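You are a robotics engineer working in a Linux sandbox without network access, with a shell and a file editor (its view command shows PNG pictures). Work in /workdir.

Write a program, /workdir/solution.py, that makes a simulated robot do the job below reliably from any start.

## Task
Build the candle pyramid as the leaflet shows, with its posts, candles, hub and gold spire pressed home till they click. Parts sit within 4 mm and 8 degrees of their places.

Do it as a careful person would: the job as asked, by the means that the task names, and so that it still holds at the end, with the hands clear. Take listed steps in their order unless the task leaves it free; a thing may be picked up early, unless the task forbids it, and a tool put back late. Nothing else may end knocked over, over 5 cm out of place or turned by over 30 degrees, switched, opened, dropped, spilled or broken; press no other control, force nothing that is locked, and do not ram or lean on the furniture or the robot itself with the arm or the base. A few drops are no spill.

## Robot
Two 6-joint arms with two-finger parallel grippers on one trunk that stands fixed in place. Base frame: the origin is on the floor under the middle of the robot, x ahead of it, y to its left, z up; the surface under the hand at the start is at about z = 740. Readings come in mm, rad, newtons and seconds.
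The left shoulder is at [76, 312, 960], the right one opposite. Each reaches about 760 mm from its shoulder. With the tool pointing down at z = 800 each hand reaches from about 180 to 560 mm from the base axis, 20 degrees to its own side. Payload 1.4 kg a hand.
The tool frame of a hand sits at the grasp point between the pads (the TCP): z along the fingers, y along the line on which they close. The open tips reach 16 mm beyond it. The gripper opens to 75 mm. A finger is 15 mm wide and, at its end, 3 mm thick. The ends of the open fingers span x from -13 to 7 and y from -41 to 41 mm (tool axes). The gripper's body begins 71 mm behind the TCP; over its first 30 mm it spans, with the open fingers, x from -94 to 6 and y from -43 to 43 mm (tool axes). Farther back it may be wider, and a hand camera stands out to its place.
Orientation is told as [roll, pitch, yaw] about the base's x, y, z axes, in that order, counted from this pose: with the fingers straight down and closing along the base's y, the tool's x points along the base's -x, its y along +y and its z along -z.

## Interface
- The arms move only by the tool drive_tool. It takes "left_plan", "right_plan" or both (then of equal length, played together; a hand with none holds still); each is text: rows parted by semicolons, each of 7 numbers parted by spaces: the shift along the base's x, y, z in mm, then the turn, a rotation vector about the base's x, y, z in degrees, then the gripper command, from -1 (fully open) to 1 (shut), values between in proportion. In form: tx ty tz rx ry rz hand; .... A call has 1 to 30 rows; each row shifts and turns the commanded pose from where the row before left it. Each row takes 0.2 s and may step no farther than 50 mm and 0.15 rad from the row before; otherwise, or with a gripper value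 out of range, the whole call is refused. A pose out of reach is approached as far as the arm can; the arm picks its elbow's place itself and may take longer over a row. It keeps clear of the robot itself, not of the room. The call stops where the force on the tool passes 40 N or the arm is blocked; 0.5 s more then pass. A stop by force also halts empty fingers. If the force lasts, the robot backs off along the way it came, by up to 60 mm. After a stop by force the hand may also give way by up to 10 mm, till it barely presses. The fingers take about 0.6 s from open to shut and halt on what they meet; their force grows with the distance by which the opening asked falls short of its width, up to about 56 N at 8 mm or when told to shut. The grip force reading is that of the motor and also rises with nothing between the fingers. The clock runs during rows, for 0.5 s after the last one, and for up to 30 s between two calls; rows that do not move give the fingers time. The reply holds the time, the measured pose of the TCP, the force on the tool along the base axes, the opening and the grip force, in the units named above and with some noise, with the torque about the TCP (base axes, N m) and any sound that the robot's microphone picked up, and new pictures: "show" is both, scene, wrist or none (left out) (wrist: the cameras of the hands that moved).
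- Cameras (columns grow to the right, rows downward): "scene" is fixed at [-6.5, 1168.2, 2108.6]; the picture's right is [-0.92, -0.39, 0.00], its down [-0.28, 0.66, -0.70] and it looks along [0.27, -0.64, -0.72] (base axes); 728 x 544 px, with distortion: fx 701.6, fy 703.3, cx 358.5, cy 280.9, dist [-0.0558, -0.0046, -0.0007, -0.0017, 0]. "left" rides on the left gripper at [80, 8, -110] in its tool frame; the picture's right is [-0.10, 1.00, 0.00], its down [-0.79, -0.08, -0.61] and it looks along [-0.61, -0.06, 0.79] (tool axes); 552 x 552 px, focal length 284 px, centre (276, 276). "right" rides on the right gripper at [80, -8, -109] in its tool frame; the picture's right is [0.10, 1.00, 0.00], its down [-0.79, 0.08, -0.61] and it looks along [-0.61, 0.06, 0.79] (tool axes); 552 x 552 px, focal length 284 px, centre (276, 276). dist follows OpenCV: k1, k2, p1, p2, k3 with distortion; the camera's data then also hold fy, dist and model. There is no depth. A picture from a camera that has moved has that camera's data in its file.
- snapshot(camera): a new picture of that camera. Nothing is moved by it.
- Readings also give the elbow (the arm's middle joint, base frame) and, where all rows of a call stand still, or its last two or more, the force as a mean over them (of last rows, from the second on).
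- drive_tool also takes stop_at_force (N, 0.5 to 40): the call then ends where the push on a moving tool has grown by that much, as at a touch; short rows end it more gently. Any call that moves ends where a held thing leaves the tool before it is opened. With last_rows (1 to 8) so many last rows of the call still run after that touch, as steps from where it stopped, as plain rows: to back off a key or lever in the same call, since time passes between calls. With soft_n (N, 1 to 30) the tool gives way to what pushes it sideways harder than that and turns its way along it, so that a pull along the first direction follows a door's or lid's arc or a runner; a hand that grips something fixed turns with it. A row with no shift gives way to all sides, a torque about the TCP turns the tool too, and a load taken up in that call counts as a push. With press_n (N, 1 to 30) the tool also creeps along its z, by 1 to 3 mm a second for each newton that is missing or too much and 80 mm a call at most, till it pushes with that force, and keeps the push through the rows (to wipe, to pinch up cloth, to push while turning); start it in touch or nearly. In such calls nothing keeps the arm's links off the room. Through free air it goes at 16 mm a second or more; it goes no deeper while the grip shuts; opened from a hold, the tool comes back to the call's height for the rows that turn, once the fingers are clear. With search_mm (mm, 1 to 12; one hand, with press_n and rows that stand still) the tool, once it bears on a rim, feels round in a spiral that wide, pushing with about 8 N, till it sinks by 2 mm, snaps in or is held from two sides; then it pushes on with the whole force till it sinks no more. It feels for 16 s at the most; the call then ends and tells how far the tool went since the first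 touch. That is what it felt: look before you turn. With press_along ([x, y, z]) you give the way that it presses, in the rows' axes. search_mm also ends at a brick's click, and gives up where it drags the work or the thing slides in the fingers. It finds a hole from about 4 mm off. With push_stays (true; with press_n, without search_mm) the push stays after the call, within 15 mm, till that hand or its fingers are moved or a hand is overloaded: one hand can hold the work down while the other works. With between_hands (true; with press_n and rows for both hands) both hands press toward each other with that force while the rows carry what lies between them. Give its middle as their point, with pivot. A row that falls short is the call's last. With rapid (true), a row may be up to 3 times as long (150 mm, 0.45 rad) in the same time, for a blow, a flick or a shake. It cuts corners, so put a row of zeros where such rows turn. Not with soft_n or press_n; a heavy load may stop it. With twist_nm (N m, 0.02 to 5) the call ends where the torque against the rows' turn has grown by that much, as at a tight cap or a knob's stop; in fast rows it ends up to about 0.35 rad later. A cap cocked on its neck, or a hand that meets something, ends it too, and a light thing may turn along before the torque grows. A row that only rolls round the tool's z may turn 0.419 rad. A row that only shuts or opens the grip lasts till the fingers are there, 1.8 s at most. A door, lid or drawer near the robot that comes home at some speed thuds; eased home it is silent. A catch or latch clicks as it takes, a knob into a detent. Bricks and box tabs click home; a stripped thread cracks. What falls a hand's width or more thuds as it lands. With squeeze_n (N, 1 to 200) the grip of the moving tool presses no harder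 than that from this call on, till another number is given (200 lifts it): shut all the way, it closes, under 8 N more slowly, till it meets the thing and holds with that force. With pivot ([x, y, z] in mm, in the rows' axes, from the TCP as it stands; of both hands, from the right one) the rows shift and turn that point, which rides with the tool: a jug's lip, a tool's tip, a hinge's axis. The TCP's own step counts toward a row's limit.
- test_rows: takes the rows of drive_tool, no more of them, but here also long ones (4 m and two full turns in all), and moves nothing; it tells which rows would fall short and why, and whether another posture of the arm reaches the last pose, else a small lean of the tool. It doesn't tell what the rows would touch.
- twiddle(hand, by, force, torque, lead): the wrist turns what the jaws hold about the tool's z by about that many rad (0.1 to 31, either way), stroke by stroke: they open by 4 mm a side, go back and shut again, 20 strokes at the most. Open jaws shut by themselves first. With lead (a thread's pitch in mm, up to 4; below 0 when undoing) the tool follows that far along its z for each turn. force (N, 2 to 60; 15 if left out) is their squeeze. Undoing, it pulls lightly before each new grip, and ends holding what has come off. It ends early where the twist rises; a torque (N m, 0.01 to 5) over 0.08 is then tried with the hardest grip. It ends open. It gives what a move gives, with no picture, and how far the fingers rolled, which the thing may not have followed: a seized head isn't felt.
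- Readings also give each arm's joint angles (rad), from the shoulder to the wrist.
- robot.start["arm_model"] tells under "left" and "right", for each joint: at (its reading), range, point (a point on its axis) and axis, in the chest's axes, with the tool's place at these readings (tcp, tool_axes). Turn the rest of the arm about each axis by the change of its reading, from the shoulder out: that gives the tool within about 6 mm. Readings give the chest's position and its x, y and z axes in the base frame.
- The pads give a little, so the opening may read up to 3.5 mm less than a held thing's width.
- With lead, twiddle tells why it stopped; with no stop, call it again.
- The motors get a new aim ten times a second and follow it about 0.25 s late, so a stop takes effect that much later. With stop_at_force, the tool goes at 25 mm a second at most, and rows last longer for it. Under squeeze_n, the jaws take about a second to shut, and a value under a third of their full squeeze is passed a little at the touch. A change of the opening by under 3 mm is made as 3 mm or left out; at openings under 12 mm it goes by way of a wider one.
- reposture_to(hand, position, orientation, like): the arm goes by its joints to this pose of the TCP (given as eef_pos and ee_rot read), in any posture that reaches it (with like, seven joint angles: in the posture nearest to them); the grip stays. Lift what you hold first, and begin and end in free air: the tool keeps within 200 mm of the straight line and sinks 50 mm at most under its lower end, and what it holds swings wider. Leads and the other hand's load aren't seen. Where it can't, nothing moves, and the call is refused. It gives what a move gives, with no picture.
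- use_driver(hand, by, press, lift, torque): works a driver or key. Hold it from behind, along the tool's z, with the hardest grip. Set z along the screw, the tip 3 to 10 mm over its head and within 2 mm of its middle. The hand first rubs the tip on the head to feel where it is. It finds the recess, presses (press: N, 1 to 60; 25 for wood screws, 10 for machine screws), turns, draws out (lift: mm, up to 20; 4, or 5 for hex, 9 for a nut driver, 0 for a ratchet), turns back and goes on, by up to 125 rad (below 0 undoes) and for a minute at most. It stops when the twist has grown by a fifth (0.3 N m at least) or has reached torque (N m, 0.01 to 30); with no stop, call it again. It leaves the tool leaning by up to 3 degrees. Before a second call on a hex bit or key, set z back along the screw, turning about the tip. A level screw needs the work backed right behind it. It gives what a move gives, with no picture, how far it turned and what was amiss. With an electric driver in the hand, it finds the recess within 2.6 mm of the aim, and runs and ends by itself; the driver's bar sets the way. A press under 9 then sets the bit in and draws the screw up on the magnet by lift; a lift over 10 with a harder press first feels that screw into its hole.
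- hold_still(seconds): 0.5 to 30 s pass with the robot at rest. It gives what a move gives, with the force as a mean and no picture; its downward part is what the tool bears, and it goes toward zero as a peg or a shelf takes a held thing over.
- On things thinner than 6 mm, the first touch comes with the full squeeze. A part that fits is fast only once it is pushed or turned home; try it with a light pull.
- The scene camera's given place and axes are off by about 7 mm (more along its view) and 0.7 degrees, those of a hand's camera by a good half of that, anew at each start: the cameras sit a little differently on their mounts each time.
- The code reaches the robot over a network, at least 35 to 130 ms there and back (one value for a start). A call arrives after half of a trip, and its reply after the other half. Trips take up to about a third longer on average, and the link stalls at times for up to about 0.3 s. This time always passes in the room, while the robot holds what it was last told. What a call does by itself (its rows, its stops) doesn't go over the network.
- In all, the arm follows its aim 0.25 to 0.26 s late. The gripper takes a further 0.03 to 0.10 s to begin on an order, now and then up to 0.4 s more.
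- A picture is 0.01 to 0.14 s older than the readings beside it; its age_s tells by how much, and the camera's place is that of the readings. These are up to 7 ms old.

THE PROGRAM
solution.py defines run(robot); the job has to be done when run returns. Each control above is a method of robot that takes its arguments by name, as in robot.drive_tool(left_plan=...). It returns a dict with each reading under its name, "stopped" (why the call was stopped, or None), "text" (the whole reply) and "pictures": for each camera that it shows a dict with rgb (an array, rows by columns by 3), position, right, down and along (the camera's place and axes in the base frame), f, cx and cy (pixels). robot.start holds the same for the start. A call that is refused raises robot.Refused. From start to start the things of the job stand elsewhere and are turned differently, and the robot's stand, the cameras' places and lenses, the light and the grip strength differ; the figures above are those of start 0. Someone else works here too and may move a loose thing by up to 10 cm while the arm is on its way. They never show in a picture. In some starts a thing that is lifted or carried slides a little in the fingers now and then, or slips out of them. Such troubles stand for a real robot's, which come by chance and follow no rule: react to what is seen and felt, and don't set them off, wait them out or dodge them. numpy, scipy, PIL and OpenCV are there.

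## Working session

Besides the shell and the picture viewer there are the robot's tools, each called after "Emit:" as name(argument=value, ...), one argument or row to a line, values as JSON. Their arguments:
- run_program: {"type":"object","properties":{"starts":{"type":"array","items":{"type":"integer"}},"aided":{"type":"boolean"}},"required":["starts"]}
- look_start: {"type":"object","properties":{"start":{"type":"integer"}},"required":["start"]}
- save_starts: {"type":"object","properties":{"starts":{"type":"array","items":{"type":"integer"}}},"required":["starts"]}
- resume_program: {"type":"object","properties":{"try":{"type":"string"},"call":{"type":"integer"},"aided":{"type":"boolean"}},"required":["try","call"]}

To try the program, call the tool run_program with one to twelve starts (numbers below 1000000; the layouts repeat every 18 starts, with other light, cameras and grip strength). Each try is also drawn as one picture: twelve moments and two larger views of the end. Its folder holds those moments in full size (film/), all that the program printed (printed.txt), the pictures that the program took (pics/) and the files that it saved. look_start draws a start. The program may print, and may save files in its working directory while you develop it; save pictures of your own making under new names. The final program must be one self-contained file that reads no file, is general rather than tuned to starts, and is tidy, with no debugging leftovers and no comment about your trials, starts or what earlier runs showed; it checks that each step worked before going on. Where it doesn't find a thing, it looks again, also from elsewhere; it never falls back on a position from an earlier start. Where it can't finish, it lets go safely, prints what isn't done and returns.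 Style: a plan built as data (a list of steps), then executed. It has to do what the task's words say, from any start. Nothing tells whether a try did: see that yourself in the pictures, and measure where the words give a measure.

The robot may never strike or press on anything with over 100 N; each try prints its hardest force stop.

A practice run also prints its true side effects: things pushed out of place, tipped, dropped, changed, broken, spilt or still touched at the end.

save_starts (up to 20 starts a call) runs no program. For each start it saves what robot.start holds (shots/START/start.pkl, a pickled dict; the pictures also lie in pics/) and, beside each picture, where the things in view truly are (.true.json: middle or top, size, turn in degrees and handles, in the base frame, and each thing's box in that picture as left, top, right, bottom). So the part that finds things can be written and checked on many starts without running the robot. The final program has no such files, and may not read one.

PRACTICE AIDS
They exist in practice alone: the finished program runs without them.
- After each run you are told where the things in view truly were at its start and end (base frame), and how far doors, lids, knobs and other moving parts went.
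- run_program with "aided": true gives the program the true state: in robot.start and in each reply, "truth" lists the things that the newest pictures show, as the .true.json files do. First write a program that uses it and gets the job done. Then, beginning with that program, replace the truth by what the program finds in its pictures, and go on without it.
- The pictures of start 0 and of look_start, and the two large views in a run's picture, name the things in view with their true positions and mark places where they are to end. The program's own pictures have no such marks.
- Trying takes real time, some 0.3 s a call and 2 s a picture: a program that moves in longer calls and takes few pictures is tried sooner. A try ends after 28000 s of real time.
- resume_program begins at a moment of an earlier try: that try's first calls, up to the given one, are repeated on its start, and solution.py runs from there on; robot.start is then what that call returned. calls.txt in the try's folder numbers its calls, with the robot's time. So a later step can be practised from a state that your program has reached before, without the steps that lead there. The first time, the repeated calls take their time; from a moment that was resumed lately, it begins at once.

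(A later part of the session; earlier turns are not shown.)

Emit:
run_program(
  starts=[503,504,505,506,507,508,509,510,515,516,519,520],
)

```text
start 503: the program ran to its end; ended at 1165 s after 714 calls; force stops 0; side effects: none; picture: runs/040_start503/film.png
truly, at the start (base frame, mm): pyramid base middle [474.0, -76.0, 772.0], turned -89.0 degrees; turntable middle [541.0, 150.0, 821.0], turned -73.0 degrees; little fir middle [290.0, 179.0, 767.0], turned -63.0 degrees; little fir middle [438.0, 188.0, 767.0], turned -128.0 degrees; little toadstool middle [345.0, 144.0, 760.0], turned -79.0 degrees; crown plate middle [522.0, -281.0, 745.0], turned -94.0 degrees; fan vane middle [328.0, -247.0, 766.0], turned 12.0 degrees; fan vane middle [337.0, -292.0, 766.0], turned 12.0 degrees; fan vane middle [346.0, -337.0, 766.0], turned 12.0 degrees; fan vane middle [356.0, -382.0, 766.0], turned 12.0 degrees; fan vane middle [365.0, -427.0, 766.0], turned 12.0 degrees; fan vane middle [375.0, -472.0, 766.0], turned 12.0 degrees; turned post middle [534.0, 362.0, 821.0], turned -95.0 degrees; red candle middle [474.0, 367.0, 781.0], turned -95.0 degrees; turned post middle [529.0, 307.0, 821.0], turned -95.0 degrees; red candle middle [469.0, 312.0, 781.0], turned -95.0 degrees
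truly, at the end (base frame, mm): pyramid base middle [473.0, -76.0, 772.0], turned -89.0 degrees; turntable middle [473.0, -76.0, 844.0], turned -88.0 degrees; little fir middle [490.0, -102.0, 798.0], turned -16.0 degrees; little fir middle [487.0, -48.0, 798.0], turned 139.0 degrees; little toadstool middle [442.0, -77.0, 791.0], turned -41.0 degrees; crown plate middle [490.0, -75.0, 890.0], turned -89.0 degrees; fan vane middle [471.0, -16.0, 939.0], turned 92.0 degrees; fan vane middle [422.0, -107.0, 939.0], turned -149.0 degrees; fan vane middle [420.0, -48.0, 939.0], turned 152.0 degrees; fan vane middle [475.0, -136.0, 939.0], turned -88.0 degrees; fan vane middle [526.0, -104.0, 939.0], turned -28.0 degrees; fan vane middle [524.0, -44.0, 939.0], turned 32.0 degrees; turned post middle [439.0, -20.0, 824.0], turned -139.0 degrees; red candle middle [385.0, -78.0, 797.0], turned -159.0 degrees; turned post middle [539.0, -74.0, 824.0], turned -173.0 degrees; red candle middle [515.0, 1.0, 797.0], turned -149.0 degrees
fit the hub: the hub has been moved

start 504: the program ran to its end; ended at 1231 s after 761 calls; force stops 2, the hardest at 40 N; side effects: none; picture: runs/040_start504/film.png
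truly, at the start (base frame, mm): pyramid base middle [450.0, -48.0, 772.0], turned -81.0 degrees; turntable middle [556.0, 168.0, 821.0], turned -92.0 degrees; little fir middle [460.0, 372.0, 767.0], turned -86.0 degrees; little fir middle [355.0, 236.0, 767.0], turned -115.0 degrees; little toadstool middle [438.0, 124.0, 760.0], turned -92.0 degrees; crown plate middle [528.0, -291.0, 745.0], turned -100.0 degrees; fan vane middle [379.0, -251.0, 766.0], turned -12.0 degrees; fan vane middle [369.0, -297.0, 766.0], turned -12.0 degrees; fan vane middle [359.0, -342.0, 766.0], turned -12.0 degrees; fan vane middle [350.0, -386.0, 766.0], turned -12.0 degrees; fan vane middle [340.0, -431.0, 766.0], turned -12.0 degrees; fan vane middle [330.0, -476.0, 766.0], turned -12.0 degrees; turned post middle [618.0, 366.0, 821.0], turned -105.0 degrees; red candle middle [560.0, 382.0, 781.0], turned -105.0 degrees; turned post middle [603.0, 313.0, 821.0], turned -105.0 degrees; red candle middle [545.0, 329.0, 781.0], turned -105.0 degrees
truly, at the end (base frame, mm): pyramid base middle [449.0, -48.0, 772.0], turned -81.0 degrees; turntable middle [449.0, -48.0, 844.0], turned -80.0 degrees; little fir middle [460.0, -18.0, 798.0], turned 157.0 degrees; little fir middle [469.0, -71.0, 798.0], turned 9.0 degrees; little toadstool middle [419.0, -53.0, 791.0], turned -61.0 degrees; crown plate middle [466.0, -45.0, 890.0], turned -81.0 degrees; fan vane middle [438.0, 11.0, 939.0], turned 100.0 degrees; fan vane middle [393.0, -27.0, 939.0], turned 160.0 degrees; fan vane middle [505.0, -68.0, 939.0], turned -20.0 degrees; fan vane middle [402.0, -85.0, 939.0], turned -142.0 degrees; fan vane middle [460.0, -107.0, 939.0], turned -80.0 degrees; fan vane middle [495.0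, -9.0, 939.0], turned 40.0 degrees; turned post middle [408.0, 3.0, 824.0], turned -151.0 degrees; red candle middle [481.0, 34.0, 797.0], turned -157.0 degrees; turned post middle [515.0, -37.0, 824.0], turned 170.0 degrees; red candle middle [362.0, -62.0, 797.0], turned -161.0 degrees
fit the spire: the right arm stopped short
fit the spire: the right arm stopped short

start 505: the program ran to its end; ended at 1226 s after 732 calls; force stops 0; side effects: none; picture: runs/040_start505/film.png
truly, at the start (base frame, mm): pyramid base middle [473.0, -67.0, 772.0], turned -88.0 degrees; turntable middle [550.0, 100.0, 821.0], turned -90.0 degrees; little fir middle [391.0, 284.0, 767.0], turned -56.0 degrees; little fir middle [471.0, 85.0, 767.0], turned -74.0 degrees; little toadstool middle [421.0, 136.0, 760.0], turned -62.0 degrees; crown plate middle [606.0, -307.0, 745.0], turned -84.0 degrees; fan vane middle [380.0, -230.0, 766.0], turned -1.0 degrees; fan vane middle [379.0, -276.0, 766.0], turned -1.0 degrees; fan vane middle [377.0, -322.0, 766.0], turned -1.0 degrees; fan vane middle [376.0, -368.0, 766.0], turned -1.0 degrees; fan vane middle [375.0, -414.0, 766.0], turned -1.0 degrees; fan vane middle [374.0, -460.0, 766.0], turned -1.0 degrees; turned post middle [619.0, 311.0, 821.0], turned -87.0 degrees; red candle middle [559.0, 308.0, 781.0], turned -87.0 degrees; turned post middle [621.0, 256.0, 821.0], turned -87.0 degrees; red candle middle [562.0, 253.0, 781.0], turned -87.0 degrees
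truly, at the end (base frame, mm): pyramid base middle [473.0, -67.0, 772.0], turned -87.0 degrees; turntable middle [472.0, -67.0, 844.0], turned -88.0 degrees; little fir middle [487.0, -39.0, 798.0], turned -164.0 degrees; little fir middle [489.0, -93.0, 798.0], turned 72.0 degrees; little toadstool middle [441.0, -68.0, 791.0], turned -34.0 degrees; crown plate middle [490.0, -66.0, 890.0], turned -88.0 degrees; fan vane middle [470.0, -7.0, 939.0], turned 92.0 degrees; fan vane middle [420.0, -39.0, 939.0], turned 152.0 degrees; fan vane middle [525.0, -95.0, 939.0], turned -28.0 degrees; fan vane middle [421.0, -97.0, 939.0], turned -151.0 degrees; fan vane middle [475.0, -127.0, 939.0], turned -88.0 degrees; fan vane middle [523.0, -35.0, 940.0], turned 32.0 degrees; turned post middle [442.0, -126.0, 824.0], turned -118.0 degrees; red candle middle [385.0, -71.0, 797.0], turned -143.0 degrees; turned post middle [539.0, -64.0, 824.0], turned -158.0 degrees; red candle middle [513.0, 11.0, 797.0], turned -132.0 degrees

start 506: the program ran to its end; ended at 1184 s after 735 calls; force stops 0; side effects: none; picture: runs/040_start506/film.png
truly, at the start (base frame, mm): pyramid base middle [492.0, -67.0, 772.0], turned -79.0 degrees; turntable middle [525.0, 136.0, 821.0], turned -64.0 degrees; little fir middle [456.0, 335.0, 767.0], turned -94.0 degrees; little fir middle [509.0, 276.0, 767.0], turned -64.0 degrees; little toadstool middle [306.0, 146.0, 760.0], turned -76.0 degrees; crown plate middle [546.0, -291.0, 745.0], turned -84.0 degrees; fan vane middle [402.0, -269.0, 766.0], turned -6.0 degrees; fan vane middle [398.0, -315.0, 766.0], turned -6.0 degrees; fan vane middle [393.0, -361.0, 766.0], turned -6.0 degrees; fan vane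 middle [388.0, -407.0, 766.0], turned -6.0 degrees; fan vane middle [384.0, -452.0, 766.0], turned -6.0 degrees; fan vane middle [379.0, -498.0, 766.0], turned -6.0 degrees; turned post middle [672.0, 350.0, 821.0], turned -115.0 degrees; red candle middle [617.0, 375.0, 781.0], turned -115.0 degrees; turned post middle [649.0, 300.0, 821.0], turned -115.0 degrees; red candle middle [594.0, 325.0, 781.0], turned -115.0 degrees
truly, at the end (base frame, mm): pyramid base middle [494.0, -69.0, 772.0], turned -79.0 degrees; turntable middle [494.0, -69.0, 844.0], turned -78.0 degrees; little fir middle [504.0, -39.0, 798.0], turned 156.0 degrees; little fir middle [515.0, -92.0, 798.0], turned 63.0 degrees; little toadstool middle [464.0, -75.0, 791.0], turned -20.0 degrees; crown plate middle [510.0, -66.0, 890.0], turned -79.0 degrees; fan vane middle [438.0, -49.0, 939.0], turned 161.0 degrees; fan vane middle [448.0, -107.0, 939.0], turned -141.0 degrees; fan vane middle [505.0, -128.0, 939.0], turned -79.0 degrees; fan vane middle [551.0, -89.0, 939.0], turned -19.0 degrees; fan vane middle [482.0, -10.0, 939.0], turned 101.0 degrees; fan vane middle [539.0, -30.0, 939.0], turned 41.0 degrees; turned post middle [451.0, -20.0, 824.0], turned -159.0 degrees; red candle middle [408.0, -86.0, 797.0], turned -171.0 degrees; turned post middle [559.0, -56.0, 824.0], turned -176.0 degrees; red candle middle [522.0, 14.0, 797.0], turned -165.0 degrees

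start 507: the program ran to its end; ended at 1114 s after 682 calls; force stops 0; side effects: none; picture: runs/040_start507/film.png
truly, at the start (base frame, mm): pyramid base middle [458.0, -18.0, 772.0], turned -89.0 degrees; turntable middle [550.0, 150.0, 821.0], turned -90.0 degrees; little fir middle [363.0, 290.0, 767.0], turned -83.0 degrees; little fir middle [278.0, 149.0, 767.0], turned -90.0 degrees; little toadstool middle [395.0, 187.0, 760.0], turned -107.0 degrees; crown plate middle [616.0, -296.0, 745.0], turned -120.0 degrees; fan vane middle [383.0, -267.0, 766.0], turned 0.0 degrees; fan vane middle [383.0, -313.0, 766.0], turned 0.0 degrees; fan vane middle [383.0, -359.0, 766.0], turned 0.0 degrees; fan vane middle [383.0, -405.0, 766.0], turned 0.0 degrees; fan vane middle [383.0, -451.0, 766.0], turned 0.0 degrees; fan vane middle [383.0, -497.0, 766.0], turned 0.0 degrees; turned post middle [517.0, 361.0, 821.0], turned -83.0 degrees; red candle middle [457.0, 354.0, 781.0], turned -83.0 degrees; turned post middle [523.0, 306.0, 821.0], turned -83.0 degrees; red candle middle [464.0, 299.0, 781.0], turned -83.0 degrees
truly, at the end (base frame, mm): pyramid base middle [458.0, -18.0, 772.0], turned -89.0 degrees; turntable middle [458.0, -18.0, 844.0], turned -88.0 degrees; little fir middle [472.0, 10.0, 798.0], turned -171.0 degrees; little fir middle [474.0, -44.0, 798.0], turned -44.0 degrees; little toadstool middle [427.0, -19.0, 791.0], turned -86.0 degrees; crown plate middle [475.0, -17.0, 890.0], turned -89.0 degrees; fan vane middle [456.0, 42.0, 939.0], turned 92.0 degrees; fan vane middle [508.0, 14.0, 939.0], turned 32.0 degrees; fan vane middle [460.0, -78.0, 939.0], turned -88.0 degrees; fan vane middle [405.0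, 11.0, 939.0], turned 152.0 degrees; fan vane middle [406.0, -48.0, 939.0], turned -150.0 degrees; fan vane middle [510.0, -46.0, 939.0], turned -28.0 degrees; turned post middle [426.0, -76.0, 824.0], turned -115.0 degrees; red candle middle [501.0, 59.0, 797.0], turned -137.0 degrees; turned post middle [524.0, -17.0, 824.0], turned -167.0 degrees; red candle middle [370.0, -19.0, 797.0], turned -123.0 degrees

start 508: the program ran to its end; ended at 758 s after 422 calls; force stops 0; side effects: none; picture: runs/040_start508/film.png
truly, at the start (base frame, mm): pyramid base middle [501.0, -47.0, 772.0], turned -89.0 degrees; turntable middle [534.0, 152.0, 821.0], turned -97.0 degrees; little fir middle [398.0, 311.0, 767.0], turned -80.0 degrees; little fir middle [312.0, 99.0, 767.0], turned -100.0 degrees; little toadstool middle [353.0, 157.0, 760.0], turned -73.0 degrees; crown plate middle [568.0, -264.0, 745.0], turned -99.0 degrees; fan vane middle [418.0, -204.0, 766.0], turned -8.0 degrees; fan vane middle [411.0, -250.0, 766.0], turned -8.0 degrees; fan vane middle [404.0, -295.0, 766.0], turned -8.0 degrees; fan vane middle [397.0, -341.0, 766.0], turned -8.0 degrees; fan vane middle [391.0, -386.0, 766.0], turned -8.0 degrees; fan vane middle [384.0, -432.0, 766.0], turned -8.0 degrees; turned post middle [525.0, 401.0, 821.0], turned -91.0 degrees; red candle middle [465.0, 402.0, 781.0], turned -91.0 degrees; turned post middle [524.0, 346.0, 821.0], turned -91.0 degrees; red candle middle [464.0, 347.0, 781.0], turned -91.0 degrees
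truly, at the end (base frame, mm): pyramid base middle [502.0, -47.0, 772.0], turned -89.0 degrees; turntable middle [501.0, -47.0, 844.0], turned -134.0 degrees; little fir middle [531.0, -39.0, 798.0], turned 114.0 degrees; little fir middle [494.0, -77.0, 798.0], turned 26.0 degrees; little toadstool middle [479.0, -25.0, 791.0], turned -100.0 degrees; crown plate middle [518.0, -47.0, 890.0], turned -88.0 degrees; fan vane middle [418.0, -204.0, 766.0], turned -8.0 degrees; fan vane middle [411.0, -250.0, 766.0], turned -8.0 degrees; fan vane middle [404.0, -295.0, 766.0], turned -8.0 degrees; fan vane middle [397.0, -341.0, 766.0], turned -8.0 degrees; fan vane middle [391.0, -386.0, 766.0], turned -8.0 degrees; fan vane middle [384.0, -432.0, 766.0], turned -8.0 degrees; turned post middle [467.0, 9.0, 824.0], turned -143.0 degrees; red candle middle [547.0, -123.0, 797.0], turned -160.0 degrees; turned post middle [568.0, -46.0, 824.0], turned -173.0 degrees; red candle middle [544.0, 30.0, 797.0], turned -150.0 degrees
fit the hub: the right arm stopped short
fit the hub: no hand can bring the hub to its seat
fit the hub: no hand can bring the hub to its seat
fit the hub: no hand can bring the hub to its seat
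fit the hub: no hand can bring the hub to its seat
fit the hub: the right arm stopped short
fit the hub: the right arm stopped short
fit the hub: the right arm stopped short
GAVE UP at 14

start 509: the program ran to its end; ended at 1208 s after 711 calls; force stops 0; side effects: none; picture: runs/040_start509/film.png
truly, at the start (base frame, mm): pyramid base middle [459.0, -37.0, 772.0], turned -103.0 degrees; turntable middle [630.0, 160.0, 821.0], turned -88.0 degrees; little fir middle [383.0, 341.0, 767.0], turned -55.0 degrees; little fir middle [514.0, 185.0, 767.0], turned -84.0 degrees; little toadstool middle [428.0, 159.0, 760.0], turned -84.0 degrees; crown plate middle [519.0, -269.0, 745.0], turned -75.0 degrees; fan vane middle [316.0, -207.0, 766.0], turned 5.0 degrees; fan vane middle [321.0, -253.0, 766.0], turned 5.0 degrees; fan vane middle [325.0, -299.0, 766.0], turned 5.0 degrees; fan vane middle [329.0, -345.0, 766.0], turned 5.0 degrees; fan vane middle [334.0, -391.0, 766.0], turned 5.0 degrees; fan vane middle [338.0, -437.0, 766.0], turned 5.0 degrees; turned post middle [505.0, 377.0, 821.0], turned -80.0 degrees; red candle middle [446.0, 367.0, 781.0], turned -80.0 degrees; turned post middle [514.0, 323.0, 821.0], turned -80.0 degrees; red candle middle [455.0, 313.0, 781.0], turned -80.0 degrees
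truly, at the end (base frame, mm): pyramid base middle [459.0, -37.0, 772.0], turned -103.0 degrees; turntable middle [459.0, -37.0, 844.0], turned -105.0 degrees; little fir middle [481.0, -15.0, 798.0], turned 154.0 degrees; little fir middle [468.0, -67.0, 798.0], turned 18.0 degrees; little toadstool middle [429.0, -29.0, 791.0], turned -70.0 degrees; crown plate middle [476.0, -41.0, 890.0], turned -104.0 degrees; fan vane middle [444.0, -95.0, 939.0], turned -104.0 degrees; fan vane middle [401.0, -53.0, 939.0], turned -165.0 degrees; fan vane middle [474.0, 21.0, 939.0], turned 76.0 degrees; fan vane middle [417.0, 5.0, 939.0], turned 136.0 degrees; fan vane middle [502.0, -79.0, 939.0], turned -45.0 degrees; fan vane middle [517.0, -21.0, 939.0], turned 15.0 degrees; turned post middle [414.0, -85.0, 824.0], turned -128.0 degrees; red candle middle [374.0, -17.0, 797.0], turned -140.0 degrees; turned post middle [524.0, -53.0, 824.0], turned -170.0 degrees; red candle middle [520.0, 27.0, 797.0], turned -145.0 degrees

start 510: the program ran to its end; ended at 1191 s after 746 calls; force stops 0; side effects: none; picture: runs/040_start510/film.png
truly, at the start (base frame, mm): pyramid base middle [468.0, -52.0, 772.0], turned -94.0 degrees; turntable middle [548.0, 168.0, 821.0], turned -90.0 degrees; little fir middle [475.0, 330.0, 767.0], turned -91.0 degrees; little fir middle [431.0, 268.0, 767.0], turned -90.0 degrees; little toadstool middle [443.0, 167.0, 760.0], turned -125.0 degrees; crown plate middle [556.0, -275.0, 745.0], turned -81.0 degrees; fan vane middle [384.0, -200.0, 766.0], turned 2.0 degrees; fan vane middle [386.0, -246.0, 766.0], turned 2.0 degrees; fan vane middle [388.0, -292.0, 766.0], turned 2.0 degrees; fan vane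 middle [390.0, -338.0, 766.0], turned 2.0 degrees; fan vane middle [392.0, -384.0, 766.0], turned 2.0 degrees; fan vane middle [394.0, -430.0, 766.0], turned 2.0 degrees; turned post middle [637.0, 381.0, 821.0], turned -92.0 degrees; red candle middle [577.0, 384.0, 781.0], turned -92.0 degrees; turned post middle [634.0, 326.0, 821.0], turned -92.0 degrees; red candle middle [574.0, 329.0, 781.0], turned -92.0 degrees
truly, at the end (base frame, mm): pyramid base middle [468.0, -52.0, 772.0], turned -94.0 degrees; turntable middle [468.0, -52.0, 844.0], turned -95.0 degrees; little fir middle [486.0, -26.0, 798.0], turned 148.0 degrees; little fir middle [481.0, -79.0, 798.0], turned 40.0 degrees; little toadstool middle [437.0, -49.0, 791.0], turned -110.0 degrees; crown plate middle [485.0, -53.0, 890.0], turned -94.0 degrees; fan vane middle [463.0, -111.0, 939.0], turned -95.0 degrees; fan vane middle [413.0, -76.0, 939.0], turned -156.0 degrees; fan vane middle [517.0, -86.0, 939.0], turned -35.0 degrees; fan vane middle [419.0, -17.0, 939.0], turned 145.0 degrees; fan vane middle [473.0, 8.0, 939.0], turned 85.0 degrees; fan vane middle [522.0, -26.0, 939.0], turned 25.0 degrees; turned post middle [534.0, -57.0, 824.0], turned -179.0 degrees; red candle middle [518.0, 21.0, 797.0], turned -155.0 degrees; turned post middle [439.0, 7.0, 824.0], turned -139.0 degrees; red candle middle [380.0, -46.0, 797.0], turned -149.0 degrees
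fit the hub: the hub has been moved
fit the hub: the right arm stopped short

start 515: the program ran to its end; ended at 1281 s after 751 calls; force stops 0; side effects: none; picture: runs/040_start515/film.png
truly, at the start (base frame, mm): pyramid base middle [501.0, -37.0, 772.0], turned -82.0 degrees; turntable middle [469.0, 173.0, 821.0], turned -99.0 degrees; little fir middle [451.0, 360.0, 767.0], turned -120.0 degrees; little fir middle [463.0, 265.0, 767.0], turned -64.0 degrees; little toadstool middle [332.0, 141.0, 760.0], turned -57.0 degrees; crown plate middle [531.0, -282.0, 745.0], turned -95.0 degrees; fan vane middle [363.0, -258.0, 766.0], turned -10.0 degrees; fan vane middle [355.0, -303.0, 766.0], turned -10.0 degrees; fan vane middle [347.0, -348.0, 766.0], turned -10.0 degrees; fan vane middle [339.0, -394.0, 766.0], turned -10.0 degrees; fan vane middle [331.0, -439.0, 766.0], turned -10.0 degrees; fan vane middle [323.0, -484.0, 766.0], turned -10.0 degrees; turned post middle [633.0, 375.0, 821.0], turned -95.0 degrees; red candle middle [574.0, 380.0, 781.0], turned -95.0 degrees; turned post middle [629.0, 320.0, 821.0], turned -95.0 degrees; red candle middle [569.0, 326.0, 781.0], turned -95.0 degrees
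truly, at the end (base frame, mm): pyramid base middle [501.0, -37.0, 772.0], turned -82.0 degrees; turntable middle [500.0, -37.0, 844.0], turned -82.0 degrees; little fir middle [512.0, -8.0, 798.0], turned 124.0 degrees; little fir middle [519.0, -62.0, 798.0], turned 69.0 degrees; little toadstool middle [470.0, -41.0, 791.0], turned -14.0 degrees; crown plate middle [495.0, -53.0, 890.0], turned 158.0 degrees; fan vane middle [491.0, 22.0, 939.0], turned 98.0 degrees; fan vane middle [509.0, -97.0, 939.0], turned -82.0 degrees; fan vane middle [445.0, -15.0, 939.0], turned 159.0 degrees; fan vane middle [453.0, -74.0, 939.0], turned -143.0 degrees; fan vane middle [556.0, -60.0, 939.0], turned -21.0 degrees; fan vane middle [547.0, 0.0, 939.0], turned 38.0 degrees; turned post middle [460.0, 15.0, 824.0], turned -137.0 degrees; red candle middle [414.0, -50.0, 797.0], turned -158.0 degrees; turned post middle [566.0, -28.0, 824.0], turned -172.0 degrees; red candle middle [555.0, -107.0, 797.0], turned -132.0 degrees
fit the crown plate: the fingers do not get round the crown plate

start 516: the program ran to its end; ended at 1218 s after 717 calls; force stops 0; side effects: none; picture: runs/040_start516/film.png
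truly, at the start (base frame, mm): pyramid base middle [507.0, -61.0, 772.0], turned -75.0 degrees; turntable middle [505.0, 143.0, 821.0], turned -79.0 degrees; little fir middle [306.0, 222.0, 767.0], turned -62.0 degrees; little fir middle [400.0, 108.0, 767.0], turned -107.0 degrees; little toadstool middle [287.0, 135.0, 760.0], turned -122.0 degrees; crown plate middle [555.0, -301.0, 745.0], turned -86.0 degrees; fan vane middle [401.0, -283.0, 766.0], turned -14.0 degrees; fan vane middle [389.0, -328.0, 766.0], turned -14.0 degrees; fan vane middle [377.0, -372.0, 766.0], turned -14.0 degrees; fan vane middle [366.0, -417.0, 766.0], turned -15.0 degrees; fan vane middle [354.0, -461.0, 766.0], turned -15.0 degrees; fan vane middle [343.0, -506.0, 766.0], turned -15.0 degrees; turned post middle [541.0, 360.0, 821.0], turned -83.0 degrees; red candle middle [481.0, 353.0, 781.0], turned -83.0 degrees; turned post middle [548.0, 305.0, 821.0], turned -83.0 degrees; red candle middle [488.0, 298.0, 781.0], turned -83.0 degrees
truly, at the end (base frame, mm): pyramid base middle [506.0, -61.0, 772.0], turned -76.0 degrees; turntable middle [506.0, -61.0, 844.0], turned -76.0 degrees; little fir middle [528.0, -83.0, 798.0], turned 5.0 degrees; little fir middle [515.0, -31.0, 798.0], turned 176.0 degrees; little toadstool middle [476.0, -68.0, 791.0], turned -173.0 degrees; crown plate middle [523.0, -57.0, 890.0], turned -76.0 degrees; fan vane middle [492.0, -3.0, 939.0], turned 104.0 degrees; fan vane middle [448.0, -44.0, 939.0], turned 164.0 degrees; fan vane middle [462.0, -102.0, 939.0], turned -136.0 degrees; fan vane middle [520.0, -119.0, 939.0], turned -76.0 degrees; fan vane middle [563.0, -78.0, 939.0], turned -16.0 degrees; fan vane middle [549.0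, -19.0, 939.0], turned 44.0 degrees; turned post middle [488.0, -124.0, 824.0], turned -110.0 degrees; red candle middle [530.0, 24.0, 797.0], turned -131.0 degrees; turned post middle [460.0, -13.0, 824.0], turned -131.0 degrees; red candle middle [421.0, -82.0, 797.0], turned -127.0 degrees
fit the crown plate: the fingers do not get round the crown plate
fit the vane: the right arm finds no clear way
fit the spire: the spire is not home

start 519: the program ran to its end; ended at 1138 s after 706 calls; force stops 0; side effects: none; picture: runs/040_start519/film.png
truly, at the start (base frame, mm): pyramid base middle [490.0, -85.0, 772.0], turned -92.0 degrees; turntable middle [613.0, 101.0, 821.0], turned -72.0 degrees; little fir middle [472.0, 218.0, 767.0], turned -84.0 degrees; little fir middle [365.0, 246.0, 767.0], turned -98.0 degrees; little toadstool middle [352.0, 118.0, 760.0], turned -106.0 degrees; crown plate middle [569.0, -303.0, 745.0], turned -84.0 degrees; fan vane middle [357.0, -278.0, 766.0], turned 4.0 degrees; fan vane middle [359.0, -324.0, 766.0], turned 4.0 degrees; fan vane middle [362.0, -370.0, 766.0], turned 4.0 degrees; fan vane middle [365.0, -416.0, 766.0], turned 4.0 degrees; fan vane middle [368.0, -462.0, 766.0], turned 4.0 degrees; fan vane middle [371.0, -508.0, 766.0], turned 4.0 degrees; turned post middle [615.0, 370.0, 821.0], turned -103.0 degrees; red candle middle [557.0, 384.0, 781.0], turned -103.0 degrees; turned post middle [603.0, 316.0, 821.0], turned -103.0 degrees; red candle middle [544.0, 330.0, 781.0], turned -103.0 degrees
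truly, at the end (base frame, mm): pyramid base middle [492.0, -87.0, 772.0], turned -92.0 degrees; turntable middle [492.0, -87.0, 844.0], turned -92.0 degrees; little fir middle [507.0, -114.0, 798.0], turned 38.0 degrees; little fir middle [508.0, -60.0, 798.0], turned 155.0 degrees; little toadstool middle [461.0, -85.0, 791.0], turned -78.0 degrees; crown plate middle [509.0, -88.0, 890.0], turned -92.0 degrees; fan vane middle [543.0, -119.0, 939.0], turned -32.0 degrees; fan vane middle [545.0, -58.0, 939.0], turned 28.0 degrees; fan vane middle [441.0, -55.0, 939.0], turned 148.0 degrees; fan vane middle [494.0, -27.0, 939.0], turned 88.0 degrees; fan vane middle [439.0, -114.0, 939.0], turned -153.0 degrees; fan vane middle [490.0, -147.0, 939.0], turned -92.0 degrees; turned post middle [558.0, -89.0, 824.0], turned -178.0 degrees; red candle middle [404.0, -84.0, 797.0], turned -153.0 degrees; turned post middle [461.0, -29.0, 824.0], turned -147.0 degrees; red candle middle [539.0, -12.0, 797.0], turned -161.0 degrees

start 520: the program ran to its end; ended at 1162 s after 692 calls; force stops 0; side effects: none; picture: runs/040_start520/film.png
truly, at the start (base frame, mm): pyramid base middle [489.0, -36.0, 772.0], turned -103.0 degrees; turntable middle [622.0, 167.0, 821.0], turned -79.0 degrees; little fir middle [312.0, 222.0, 767.0], turned -85.0 degrees; little fir middle [342.0, 273.0, 767.0], turned -52.0 degrees; little toadstool middle [446.0, 191.0, 760.0], turned -124.0 degrees; crown plate middle [553.0, -276.0, 745.0], turned -78.0 degrees; fan vane middle [408.0, -237.0, 766.0], turned -17.0 degrees; fan vane middle [394.0, -281.0, 766.0], turned -17.0 degrees; fan vane middle [380.0, -325.0, 766.0], turned -17.0 degrees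; fan vane middle [367.0, -369.0, 766.0], turned -17.0 degrees; fan vane middle [353.0, -413.0, 766.0], turned -17.0 degrees; fan vane middle [340.0, -457.0, 766.0], turned -17.0 degrees; turned post middle [504.0, 409.0, 821.0], turned -66.0 degrees; red candle middle [449.0, 384.0, 781.0], turned -66.0 degrees; turned post middle [527.0, 359.0, 821.0], turned -66.0 degrees; red candle middle [472.0, 334.0, 781.0], turned -66.0 degrees
truly, at the end (base frame, mm): pyramid base middle [489.0, -36.0, 772.0], turned -103.0 degrees; turntable middle [489.0, -35.0, 844.0], turned -103.0 degrees; little fir middle [510.0, -12.0, 798.0], turned 77.0 degrees; little fir middle [498.0, -65.0, 798.0], turned 21.0 degrees; little toadstool middle [459.0, -28.0, 791.0], turned -133.0 degrees; crown plate middle [505.0, -40.0, 890.0], turned -103.0 degrees; fan vane middle [503.0, 23.0, 939.0], turned 77.0 degrees; fan vane middle [445.0, 6.0, 939.0], turned 137.0 degrees; fan vane middle [431.0, -51.0, 939.0], turned -165.0 degrees; fan vane middle [533.0, -76.0, 939.0], turned -43.0 degrees; fan vane middle [475.0, -94.0, 939.0], turned -103.0 degrees; fan vane middle [546.0, -18.0, 939.0], turned 17.0 degrees; turned post middle [444.0, -84.0, 824.0], turned -118.0 degrees; red candle middle [515.0, -120.0, 797.0], turned -142.0 degrees; turned post middle [470.0, 28.0, 824.0], turned -113.0 degrees; red candle middle [549.0, 29.0, 797.0], turned -134.0 degrees
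```

```bash
cd /workdir && cat tmp/lg.sh && grep -n "=== STEP 14" -A150 runs/040_start508/out.txt | cut -c1-210 | head -190
```

```text
#!/bin/bash
# lg.sh run from to : the log between two call numbers
awk -v a=$2 -v b=$3 '$1+0>=a && $1+0<=b {$2="";$3=""; print}' /workdir/runs/$1/out.txt | sed -e 's/  */ /g' -e 's/\[ /[/g' -e 's/np.float64//' | cut -c1-${4:-150}
548:395  670 1135  === STEP 14 fit the hub
549-395  670 1135  fit fit the hub
550-395  670 1135   misfit 358.67 aside -172.36 high 0.1 deg, clicks 0 popped 0
551-395  670 1135   pick right hub <-3.5 -4.2 21.7 p37 h50>
552-395  670 1135    reach right hub <-3.5 -4.2 21.7 p37 h50> 71.00
553-396  674 1138     travel left <285.0 330.0 1000.0 p14 h0> [ 0.94 -0.72  0.09] q3 1.93
554-397  678 1141     travel right <498.3 -406.5 807.1 p36 h33> [-1.04 -1.56 -0.6 ] q3 1.82
555-398  678 1143     look right hub 0.80/150 base 0.71/50  
556-399  680 1144     line <497.7 -406.4 775.8 p36 h32> err [-1.33 -0.39  1.25] F [-0.5  0.2  1. ] 
557-400  680 1145     look right hub 0.76/133 base 0.63/35  
558-401  681 1147     line <497.7 -406.5 761.8 p36 h32> err [-0.2  -0.67  0.22] F [ 0.3 -0.2  0.7] 
559-402  683 1148    grip 0.00 gap 56.2 F [-0.83  0.34  2.72]
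560-403  684 1150    line <497.4 -407.2 795.7 p37 h32> err [-0.26 -0.12 -1.44] F [-0.4 -1.2 -1.7] 
561-404  684 1152    look right hub 0.69/116 base 0.76/39  hand [ 8.74 -0.01 21.63]
562-404  684 1152   seating
563-405  687 1155    !! stopped in row 6 (right hand): the held thing left the tool; the commanded pose is now the measured one
564-405  687 1155    TROUBLE the right arm stopped short
565-405  687 1155  recover None
566-406  688 1156   relax F [-0.6  0.6 -0.4] OFF [ -68.95 -221.99  -63.27] tilt 2.8
567-407  689 1157   grip 30 gap 29.9 F [-0.07  0.14 -0.67]
568-408  690 1158   line <544.8 -273.6 921.9 p34 h34> err [-1.66 -0.05 -0.98] F [-1.   0.8 -1.8] 
569-409  693 1160   travel right <464.9 -265.8 1050.6 p17 h3> [-1.5  -0.46  2.26] q3 0.90
570-410  693 1162   look right base 0.82/139  
571-410  693 1162   confirm hub turntable 2 False  
572-410  693 1169   confirm hub None 9 True <551.9 -330.8 770.0 p12 h-19> (np.float64(0.8239063107861456), 61)
573-410  693 1169   search
574-410  693 1169  fit fit the hub
575-410  693 1169   misfit 291.42 aside -142.43 high 167.2 deg, clicks 0 popped 0
576-410  693 1169   relay  <496.3 -44.8 912.4 p0 h-14>
577-410  693 1184   TROUBLE no hand can bring the hub to its seat
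578-410  693 1184  recover None
579-411  711 1194   relax F [ 1.5 -0.2  1.3] 
580-412  713 1195   line <413.0 -270.5 1085.6 p17 h3> err [ 0.44 -1.21 -3.01] F [2.2 0.6 1.2] 
581-412  713 1195   search
582-412  713 1195  fit fit the hub
583-412  713 1195   misfit 291.42 aside -142.43 high 167.2 deg, clicks 0 popped 0
584-412  713 1195   relay  <496.3 -44.8 912.4 p0 h-14>
585-412  713 1207   TROUBLE no hand can bring the hub to its seat
586-412  713 1207  recover None
587-413  725 1213   relax F [-2.4 -1.2 -1.7] 
588-414  726 1215   line <413.3 -271.9 1087.0 p17 h3> err [ 0.04  0.19 -0.08] F [-1.6  0.7 -2. ] 
589-414  726 1215   search
590-414  726 1215  fit fit the hub
591-414  726 1215   misfit 291.42 aside -142.43 high 167.2 deg, clicks 0 popped 0
592-414  726 1215   relay  <496.3 -44.8 912.4 p0 h-14>
593-414  726 1229   TROUBLE no hand can bring the hub to its seat
594-414  726 1229  recover None
595-415  738 1235   relax F [0.6 0.8 1.2] 
596-416  740 1236   line <413.8 -271.6 1092.1 p17 h3> err [ 0.05  0.01 -1.27] F [-1.7 -0.3 -2.4] 
597-416  740 1236   search
598-416  740 1236  fit fit the hub
599-416  740 1236   misfit 291.42 aside -142.43 high 167.2 deg, clicks 0 popped 0
600-416  740 1236   relay  <496.3 -44.8 912.4 p0 h-14>
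601-416  740 1251   TROUBLE no hand can bring the hub to its seat
602-416  740 1251  recover None
603-417  753 1256   relax F [ 0.  -0.1 -0.1] 
604-418  754 1257    !! right hand out of reach, approached as far as the arm can: row 2 (row 2: joint 4 at its end (1 is at the shoulder); short by 4.0 mm and 0.0 rad)
605-418  754 1257    TROUBLE the right arm stopped short
606-418  754 1257  recover None
607-419  755 1258   relax F [-2.   0.  -2.2] 
608-420  756 1259    !! right hand out of reach, approached as far as the arm can: row 2 (row 2: joint 4 at its end (1 is at the shoulder); short by 6.0 mm and 0.0 rad)
609-420  756 1259    TROUBLE the right arm stopped short
610-420  756 1259  recover None
611-421  757 1259   relax F [-0.2 -0.7  0. ] 
612-422  758 1260    !! right hand out of reach, approached as far as the arm can: row 2 (row 2: joint 4 at its end (1 is at the shoulder); short by 6.0 mm and 0.0 rad)
613-422  758 1260    TROUBLE the right arm stopped short
614-422  758 1260  GAVE UP
```

```bash
cd /workdir && for s in 503 504 505 506 507 509 510 515 516 519 520; do echo $s $(grep -c "pop" runs/040_start$s/out.txt) $(grep "misfit" runs/040_start$s/out.txt | tail -1 | cut -c1-100) $(grep "!!" runs/040_start$s/out.txt | grep -c "pop"); done; cat src/70_grips.py
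```

```text
503 39 691 1122 1987 misfit 0.90 aside -0.47 high 1.2 deg, clicks 1 popped 0 0
504 41 737 1186 1950 misfit 0.55 aside -1.10 high 0.8 deg, clicks 1 popped 0 1
505 38 710 1186 1985 misfit 1.68 aside 0.57 high 1.9 deg, clicks 1 popped 0 0
506 38 720 1161 1869 misfit 0.08 aside 0.21 high 0.2 deg, clicks 1 popped 0 0
507 38 667 1089 1856 misfit 0.33 aside 0.12 high 1.1 deg, clicks 1 popped 0 0
509 39 688 1160 1900 misfit 0.55 aside -0.05 high 1.1 deg, clicks 1 popped 0 1
510 40 731 1167 1953 misfit 0.28 aside 0.80 high 0.9 deg, clicks 1 popped 0 0
515 39 728 1235 1922 misfit 1.10 aside 0.60 high 1.7 deg, clicks 1 popped 0 0
516 43 704 1193 1849 misfit 1.37 aside -0.90 high 1.7 deg, clicks 1 popped 0 0
519 38 684 1099 1859 misfit 1.00 aside -0.06 high 1.3 deg, clicks 1 popped 0 0
520 38 670 1117 1804 misfit 1.33 aside 0.96 high 1.8 deg, clicks 1 popped 0 0


# ---------------------------------------------------------------- choosing grips

PITCHES = np.array([15, 22, 30, 37, 44, 50, 56, 62]) * DEG
ACROSS = np.array([(56, 0), (62, 0), (75, 0), (90, 0), (110, 0), (122, 0), (134, 0),
                   (60, 180), (75, 180), (90, 180), (120, 180)]) * DEG      # for a part that has fallen over: pitch, roll
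LOWEST_CORNER, TIP = np.array([6.5, 0.0, 16.0]), np.array([1.4, 0.0, 16.0])
AWKWARD = 9.0       # the cost of a move from which on another way is sought


@cache
def grips(kind):
    """Tool poses in a part's frame, by hold and pitch and then by heading, and a cost for each."""
    tools, costs = [], []
    for rank, (forward, height) in enumerate(kind.holds):
        choices = [(tool_at((forward - 1, 0, height), -pitch) @ pose(-LOWEST_CORNER), steepness(kind, pitch))
                   for pitch in PITCHES]
        if kind.rolls:
            tip = pose(UP * max(4.5, kind.width / 6) - TIP)
            choices += [(tool_at(UP * (height + 7), -pitch) @ at(0, 0, 0, roll) @ tip, 1.5) for pitch, roll in ACROSS]
        for tool, cost in choices:
            foot = carry(inverse(tool), -UP * 10) - (80, 0, -110)
            aslant = np.arccos(unit(foot) @ (-0.61, 0, 0.79))
            tools.append([at(0, 0, 0, np.pi * (2 * k / kind.headings + (forward < 0))) @ tool for k in range(kind.headings)])
            costs.append(kind.step * rank + cost + min(lack(-aslant, -32 * DEG, 12 * DEG), 3))
    return np.array(tools), np.array(costs)


def steepness(kind, pitch):
    """The cost of a pitch. The flatter the fingers lie, the more a push down goes sideways."""
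    return 0.4 * ((pitch - 35 * DEG) / (25 * DEG)) ** 2 + (kind.click and kind.gentle) * lack(-pitch, -37 * DEG, 9 * DEG)


def lack(value, enough, scale):
    return (np.maximum(enough - value, 0) / scale) ** 2


def hover_height(kind, T, tool):
    """How far over its grip the hand has to be for the fingertips to clear the part."""
    return max(45.0, carry(T, kind.solid.skin)[:, 2].max() - tool[2, 3] + 36)


class Access:
    """The cost for an arm of each grip on a part that has the pose T. Collisions are checked on demand."""

    def __init__(self, arm, kind, T, obstacles, margin, choices=None):
        self.pose, self.obstacles, self.own = T, obstacles, Obstacles([(kind.solid, T)])
        self.grips, costs = choices or grips(kind)
        self.fingers, self.body = gripper_points(min(kind.width + 2 * margin, OPENING))
        error = arm.effects @ arm.errors
        tools = pose(-error[:3]) @ T @ self.grips
        tools[..., :3, :3] = turn(-error[3:]) @ tools[..., :3, :3]
        angles, over = arm.solve(tools), arm.solve(pose(UP * 70) @ tools @ pose(R=turn((0, kind.lean, 0))))
        slack = np.minimum(arm.slack(angles), arm.slack(over) + 0.04)
        self.cost = costs[:, None] + 2 * lack(slack, 0.3, 0.25) + lack(slack, 0.08, 0.03)
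        self.cost += 0.6 * (angles[..., 4] - np.pi / 2) ** 2 + 0.2 * angles[..., 5] ** 2
        pitch = np.arccos(-self.grips[..., 2, 2].clip(-1, 1))
        self.cost += AWKWARD * (T[2, 3] > TABLE + 50) * (pitch != pitch.clip(*kind.pitches))
        for failed in arm.failed:
            near = np.linalg.norm(tools[..., :2, 3] - failed[:2, 3], axis=-1) < 30
            self.cost += 3 * near * np.exp(((tools[..., :3, :3] * failed[:3, :3]).sum((-1, -2)) - 3) / (13 * DEG) ** 2)
        self.cost[(slack < (0 if choices else 0.06)) | (tools[..., 2, 2] > -0.2)] = np.inf
        self.checked = np.zeros(self.cost.shape, bool)

    def check(self, index):
        if self.checked[index]:
            return
        self.checked[index] = True
        tool = self.pose @ self.grips[index]
        fingers, body = carry(tool, self.fingers), carry(tool, self.body)
        near = self.obstacles.clearance(np.vstack([fingers + UP * lift for lift in (0, 8, 20, 38)]), 8)
        others = (self.obstacles.clearance(body + UP * lift) for lift in (0, 25, 50))
        far = near > 0.8 and min(self.own.clearance(body) + 4, *others)
        self.cost[index] += np.inf if far < 7 else lack(near, 7, 5) + 2 * lack(far, 22, 14)

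    def best(self):
        while True:
            index = np.unravel_index(self.cost.argmin(), self.cost.shape)
            if self.checked[index] or self.cost[index] == np.inf:
                return self.cost[index], self.grips[index]
            self.check(index)


def best_grip(pick, place, period, bound=np.inf):
    """The cost of the cheapest grip that suits both ends, and that grip. From the bound on, a cost counts as endless."""
    rows, headings = pick.cost.shape
    stride = max(1, round(headings * period / (2 * np.pi)))
    while True:
        alike = place.cost.reshape(rows, -1, stride)
        total = pick.cost + np.tile(alike.min(1), headings // stride)
        row, side = np.unravel_index(total.argmin(), total.shape)
        other = alike[row, :, side % stride].argmin() * stride + side % stride
        if total.min() >= bound:
            return np.inf, None
        if pick.checked[row, side] and place.checked[row, other]:
            return total.min(), pick.grips[row, side]
        place.check((row, other))
        if place.cost[row, other] < np.inf:
            pick.check((row, side))
```

```bash
cd /workdir && for s in 504 509 510 515 516; do echo "== $s"; grep -n "!!\|TROUBLE" runs/040_start$s/out.txt | cut -c1-190; done
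```

```text
== 504
286:205  380  758     !! heard: snap
322:233  424  814     !! heard: snap
356:257  458  869     !! heard: snap
411:299  523  952     !! heard: snap
445:322  554  991     !! heard: snap
480:348  590 1046     !! heard: snap
601:449  734 1257     !! heard: snap
636:473  771 1309     !! heard: pop, pop
638:474  774 1313    !! heard: snap, snap
934:700 1138 1888      !! stopped in row 15 (right hand): the force on the tool passed its limit at 40 N (the readings are from after the stop); the commanded pose is now the measured one
935:700 1138 1888      TROUBLE the right arm stopped short
944:703 1143 1891      !! stopped in row 6 (right hand): the force on the tool passed its limit at 40 N (the readings are from after the stop); the commanded pose is now the measured one
945:703 1143 1891      TROUBLE the right arm stopped short
981:732 1181 1940     !! heard: snap
== 509
284:207  393  770     !! heard: snap
319:234  436  826     !! heard: snap
351:256  469  871     !! heard: snap
387:285  522  942     !! heard: snap
424:314  566  995     !! heard: snap
457:337  599 1039     !! heard: snap
505:374  649 1121     !! heard: pop
508:375  651 1123      !! heard: snap
551:407  696 1190     !! heard: snap
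909:683 1156 1888     !! heard: snap
== 510
281:202  366  707     !! heard: snap
315:226  403  762     !! heard: snap
347:247  435  806     !! heard: snap
401:286  493  884     !! heard: snap
436:312  529  945     !! heard: snap
470:336  563  988     !! heard: snap
574:415  672 1145     TROUBLE the hub has been moved
592:426  686 1162    !! stopped in row 8 (right hand): the held thing left the tool; the commanded pose is now the measured one
593:426  686 1162    TROUBLE the right arm stopped short
633:456  733 1233     !! heard: snap
985:726 1162 1943     !! heard: snap
== 515
287:203  378  693     !! heard: snap / stopped in row 3 (left hand): the arm was blocked; the commanded pose is now the measured one
288:203  378  693     TROUBLE the left arm stopped short
323:233  429  755     !! heard: snap
356:255  461  797     !! heard: snap
413:298  528  901     !! heard: snap
449:325  566  945     !! heard: snap
482:348  601  989     !! heard: snap
503:363  630 1020      TROUBLE the fingers do not get round the crown plate
610:448  761 1201     !! heard: snap
968:723 1229 1913     !! heard: snap
== 516
276:197  373  682     !! heard: snap
309:220  408  734     !! heard: snap
343:246  448  785     !! heard: snap
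377:272  496  843     !! heard: snap
411:295  528  893     !! heard: snap
446:320  564  938     !! heard: snap
467:334  591  966      TROUBLE the fingers do not get round the crown plate
569:413  706 1132     !! heard: snap
864:633 1084 1644    TROUBLE the right arm finds no clear way
935:685 1162 1807   TROUBLE the spire is not home
958:700 1187 1839      !! heard: snap
```

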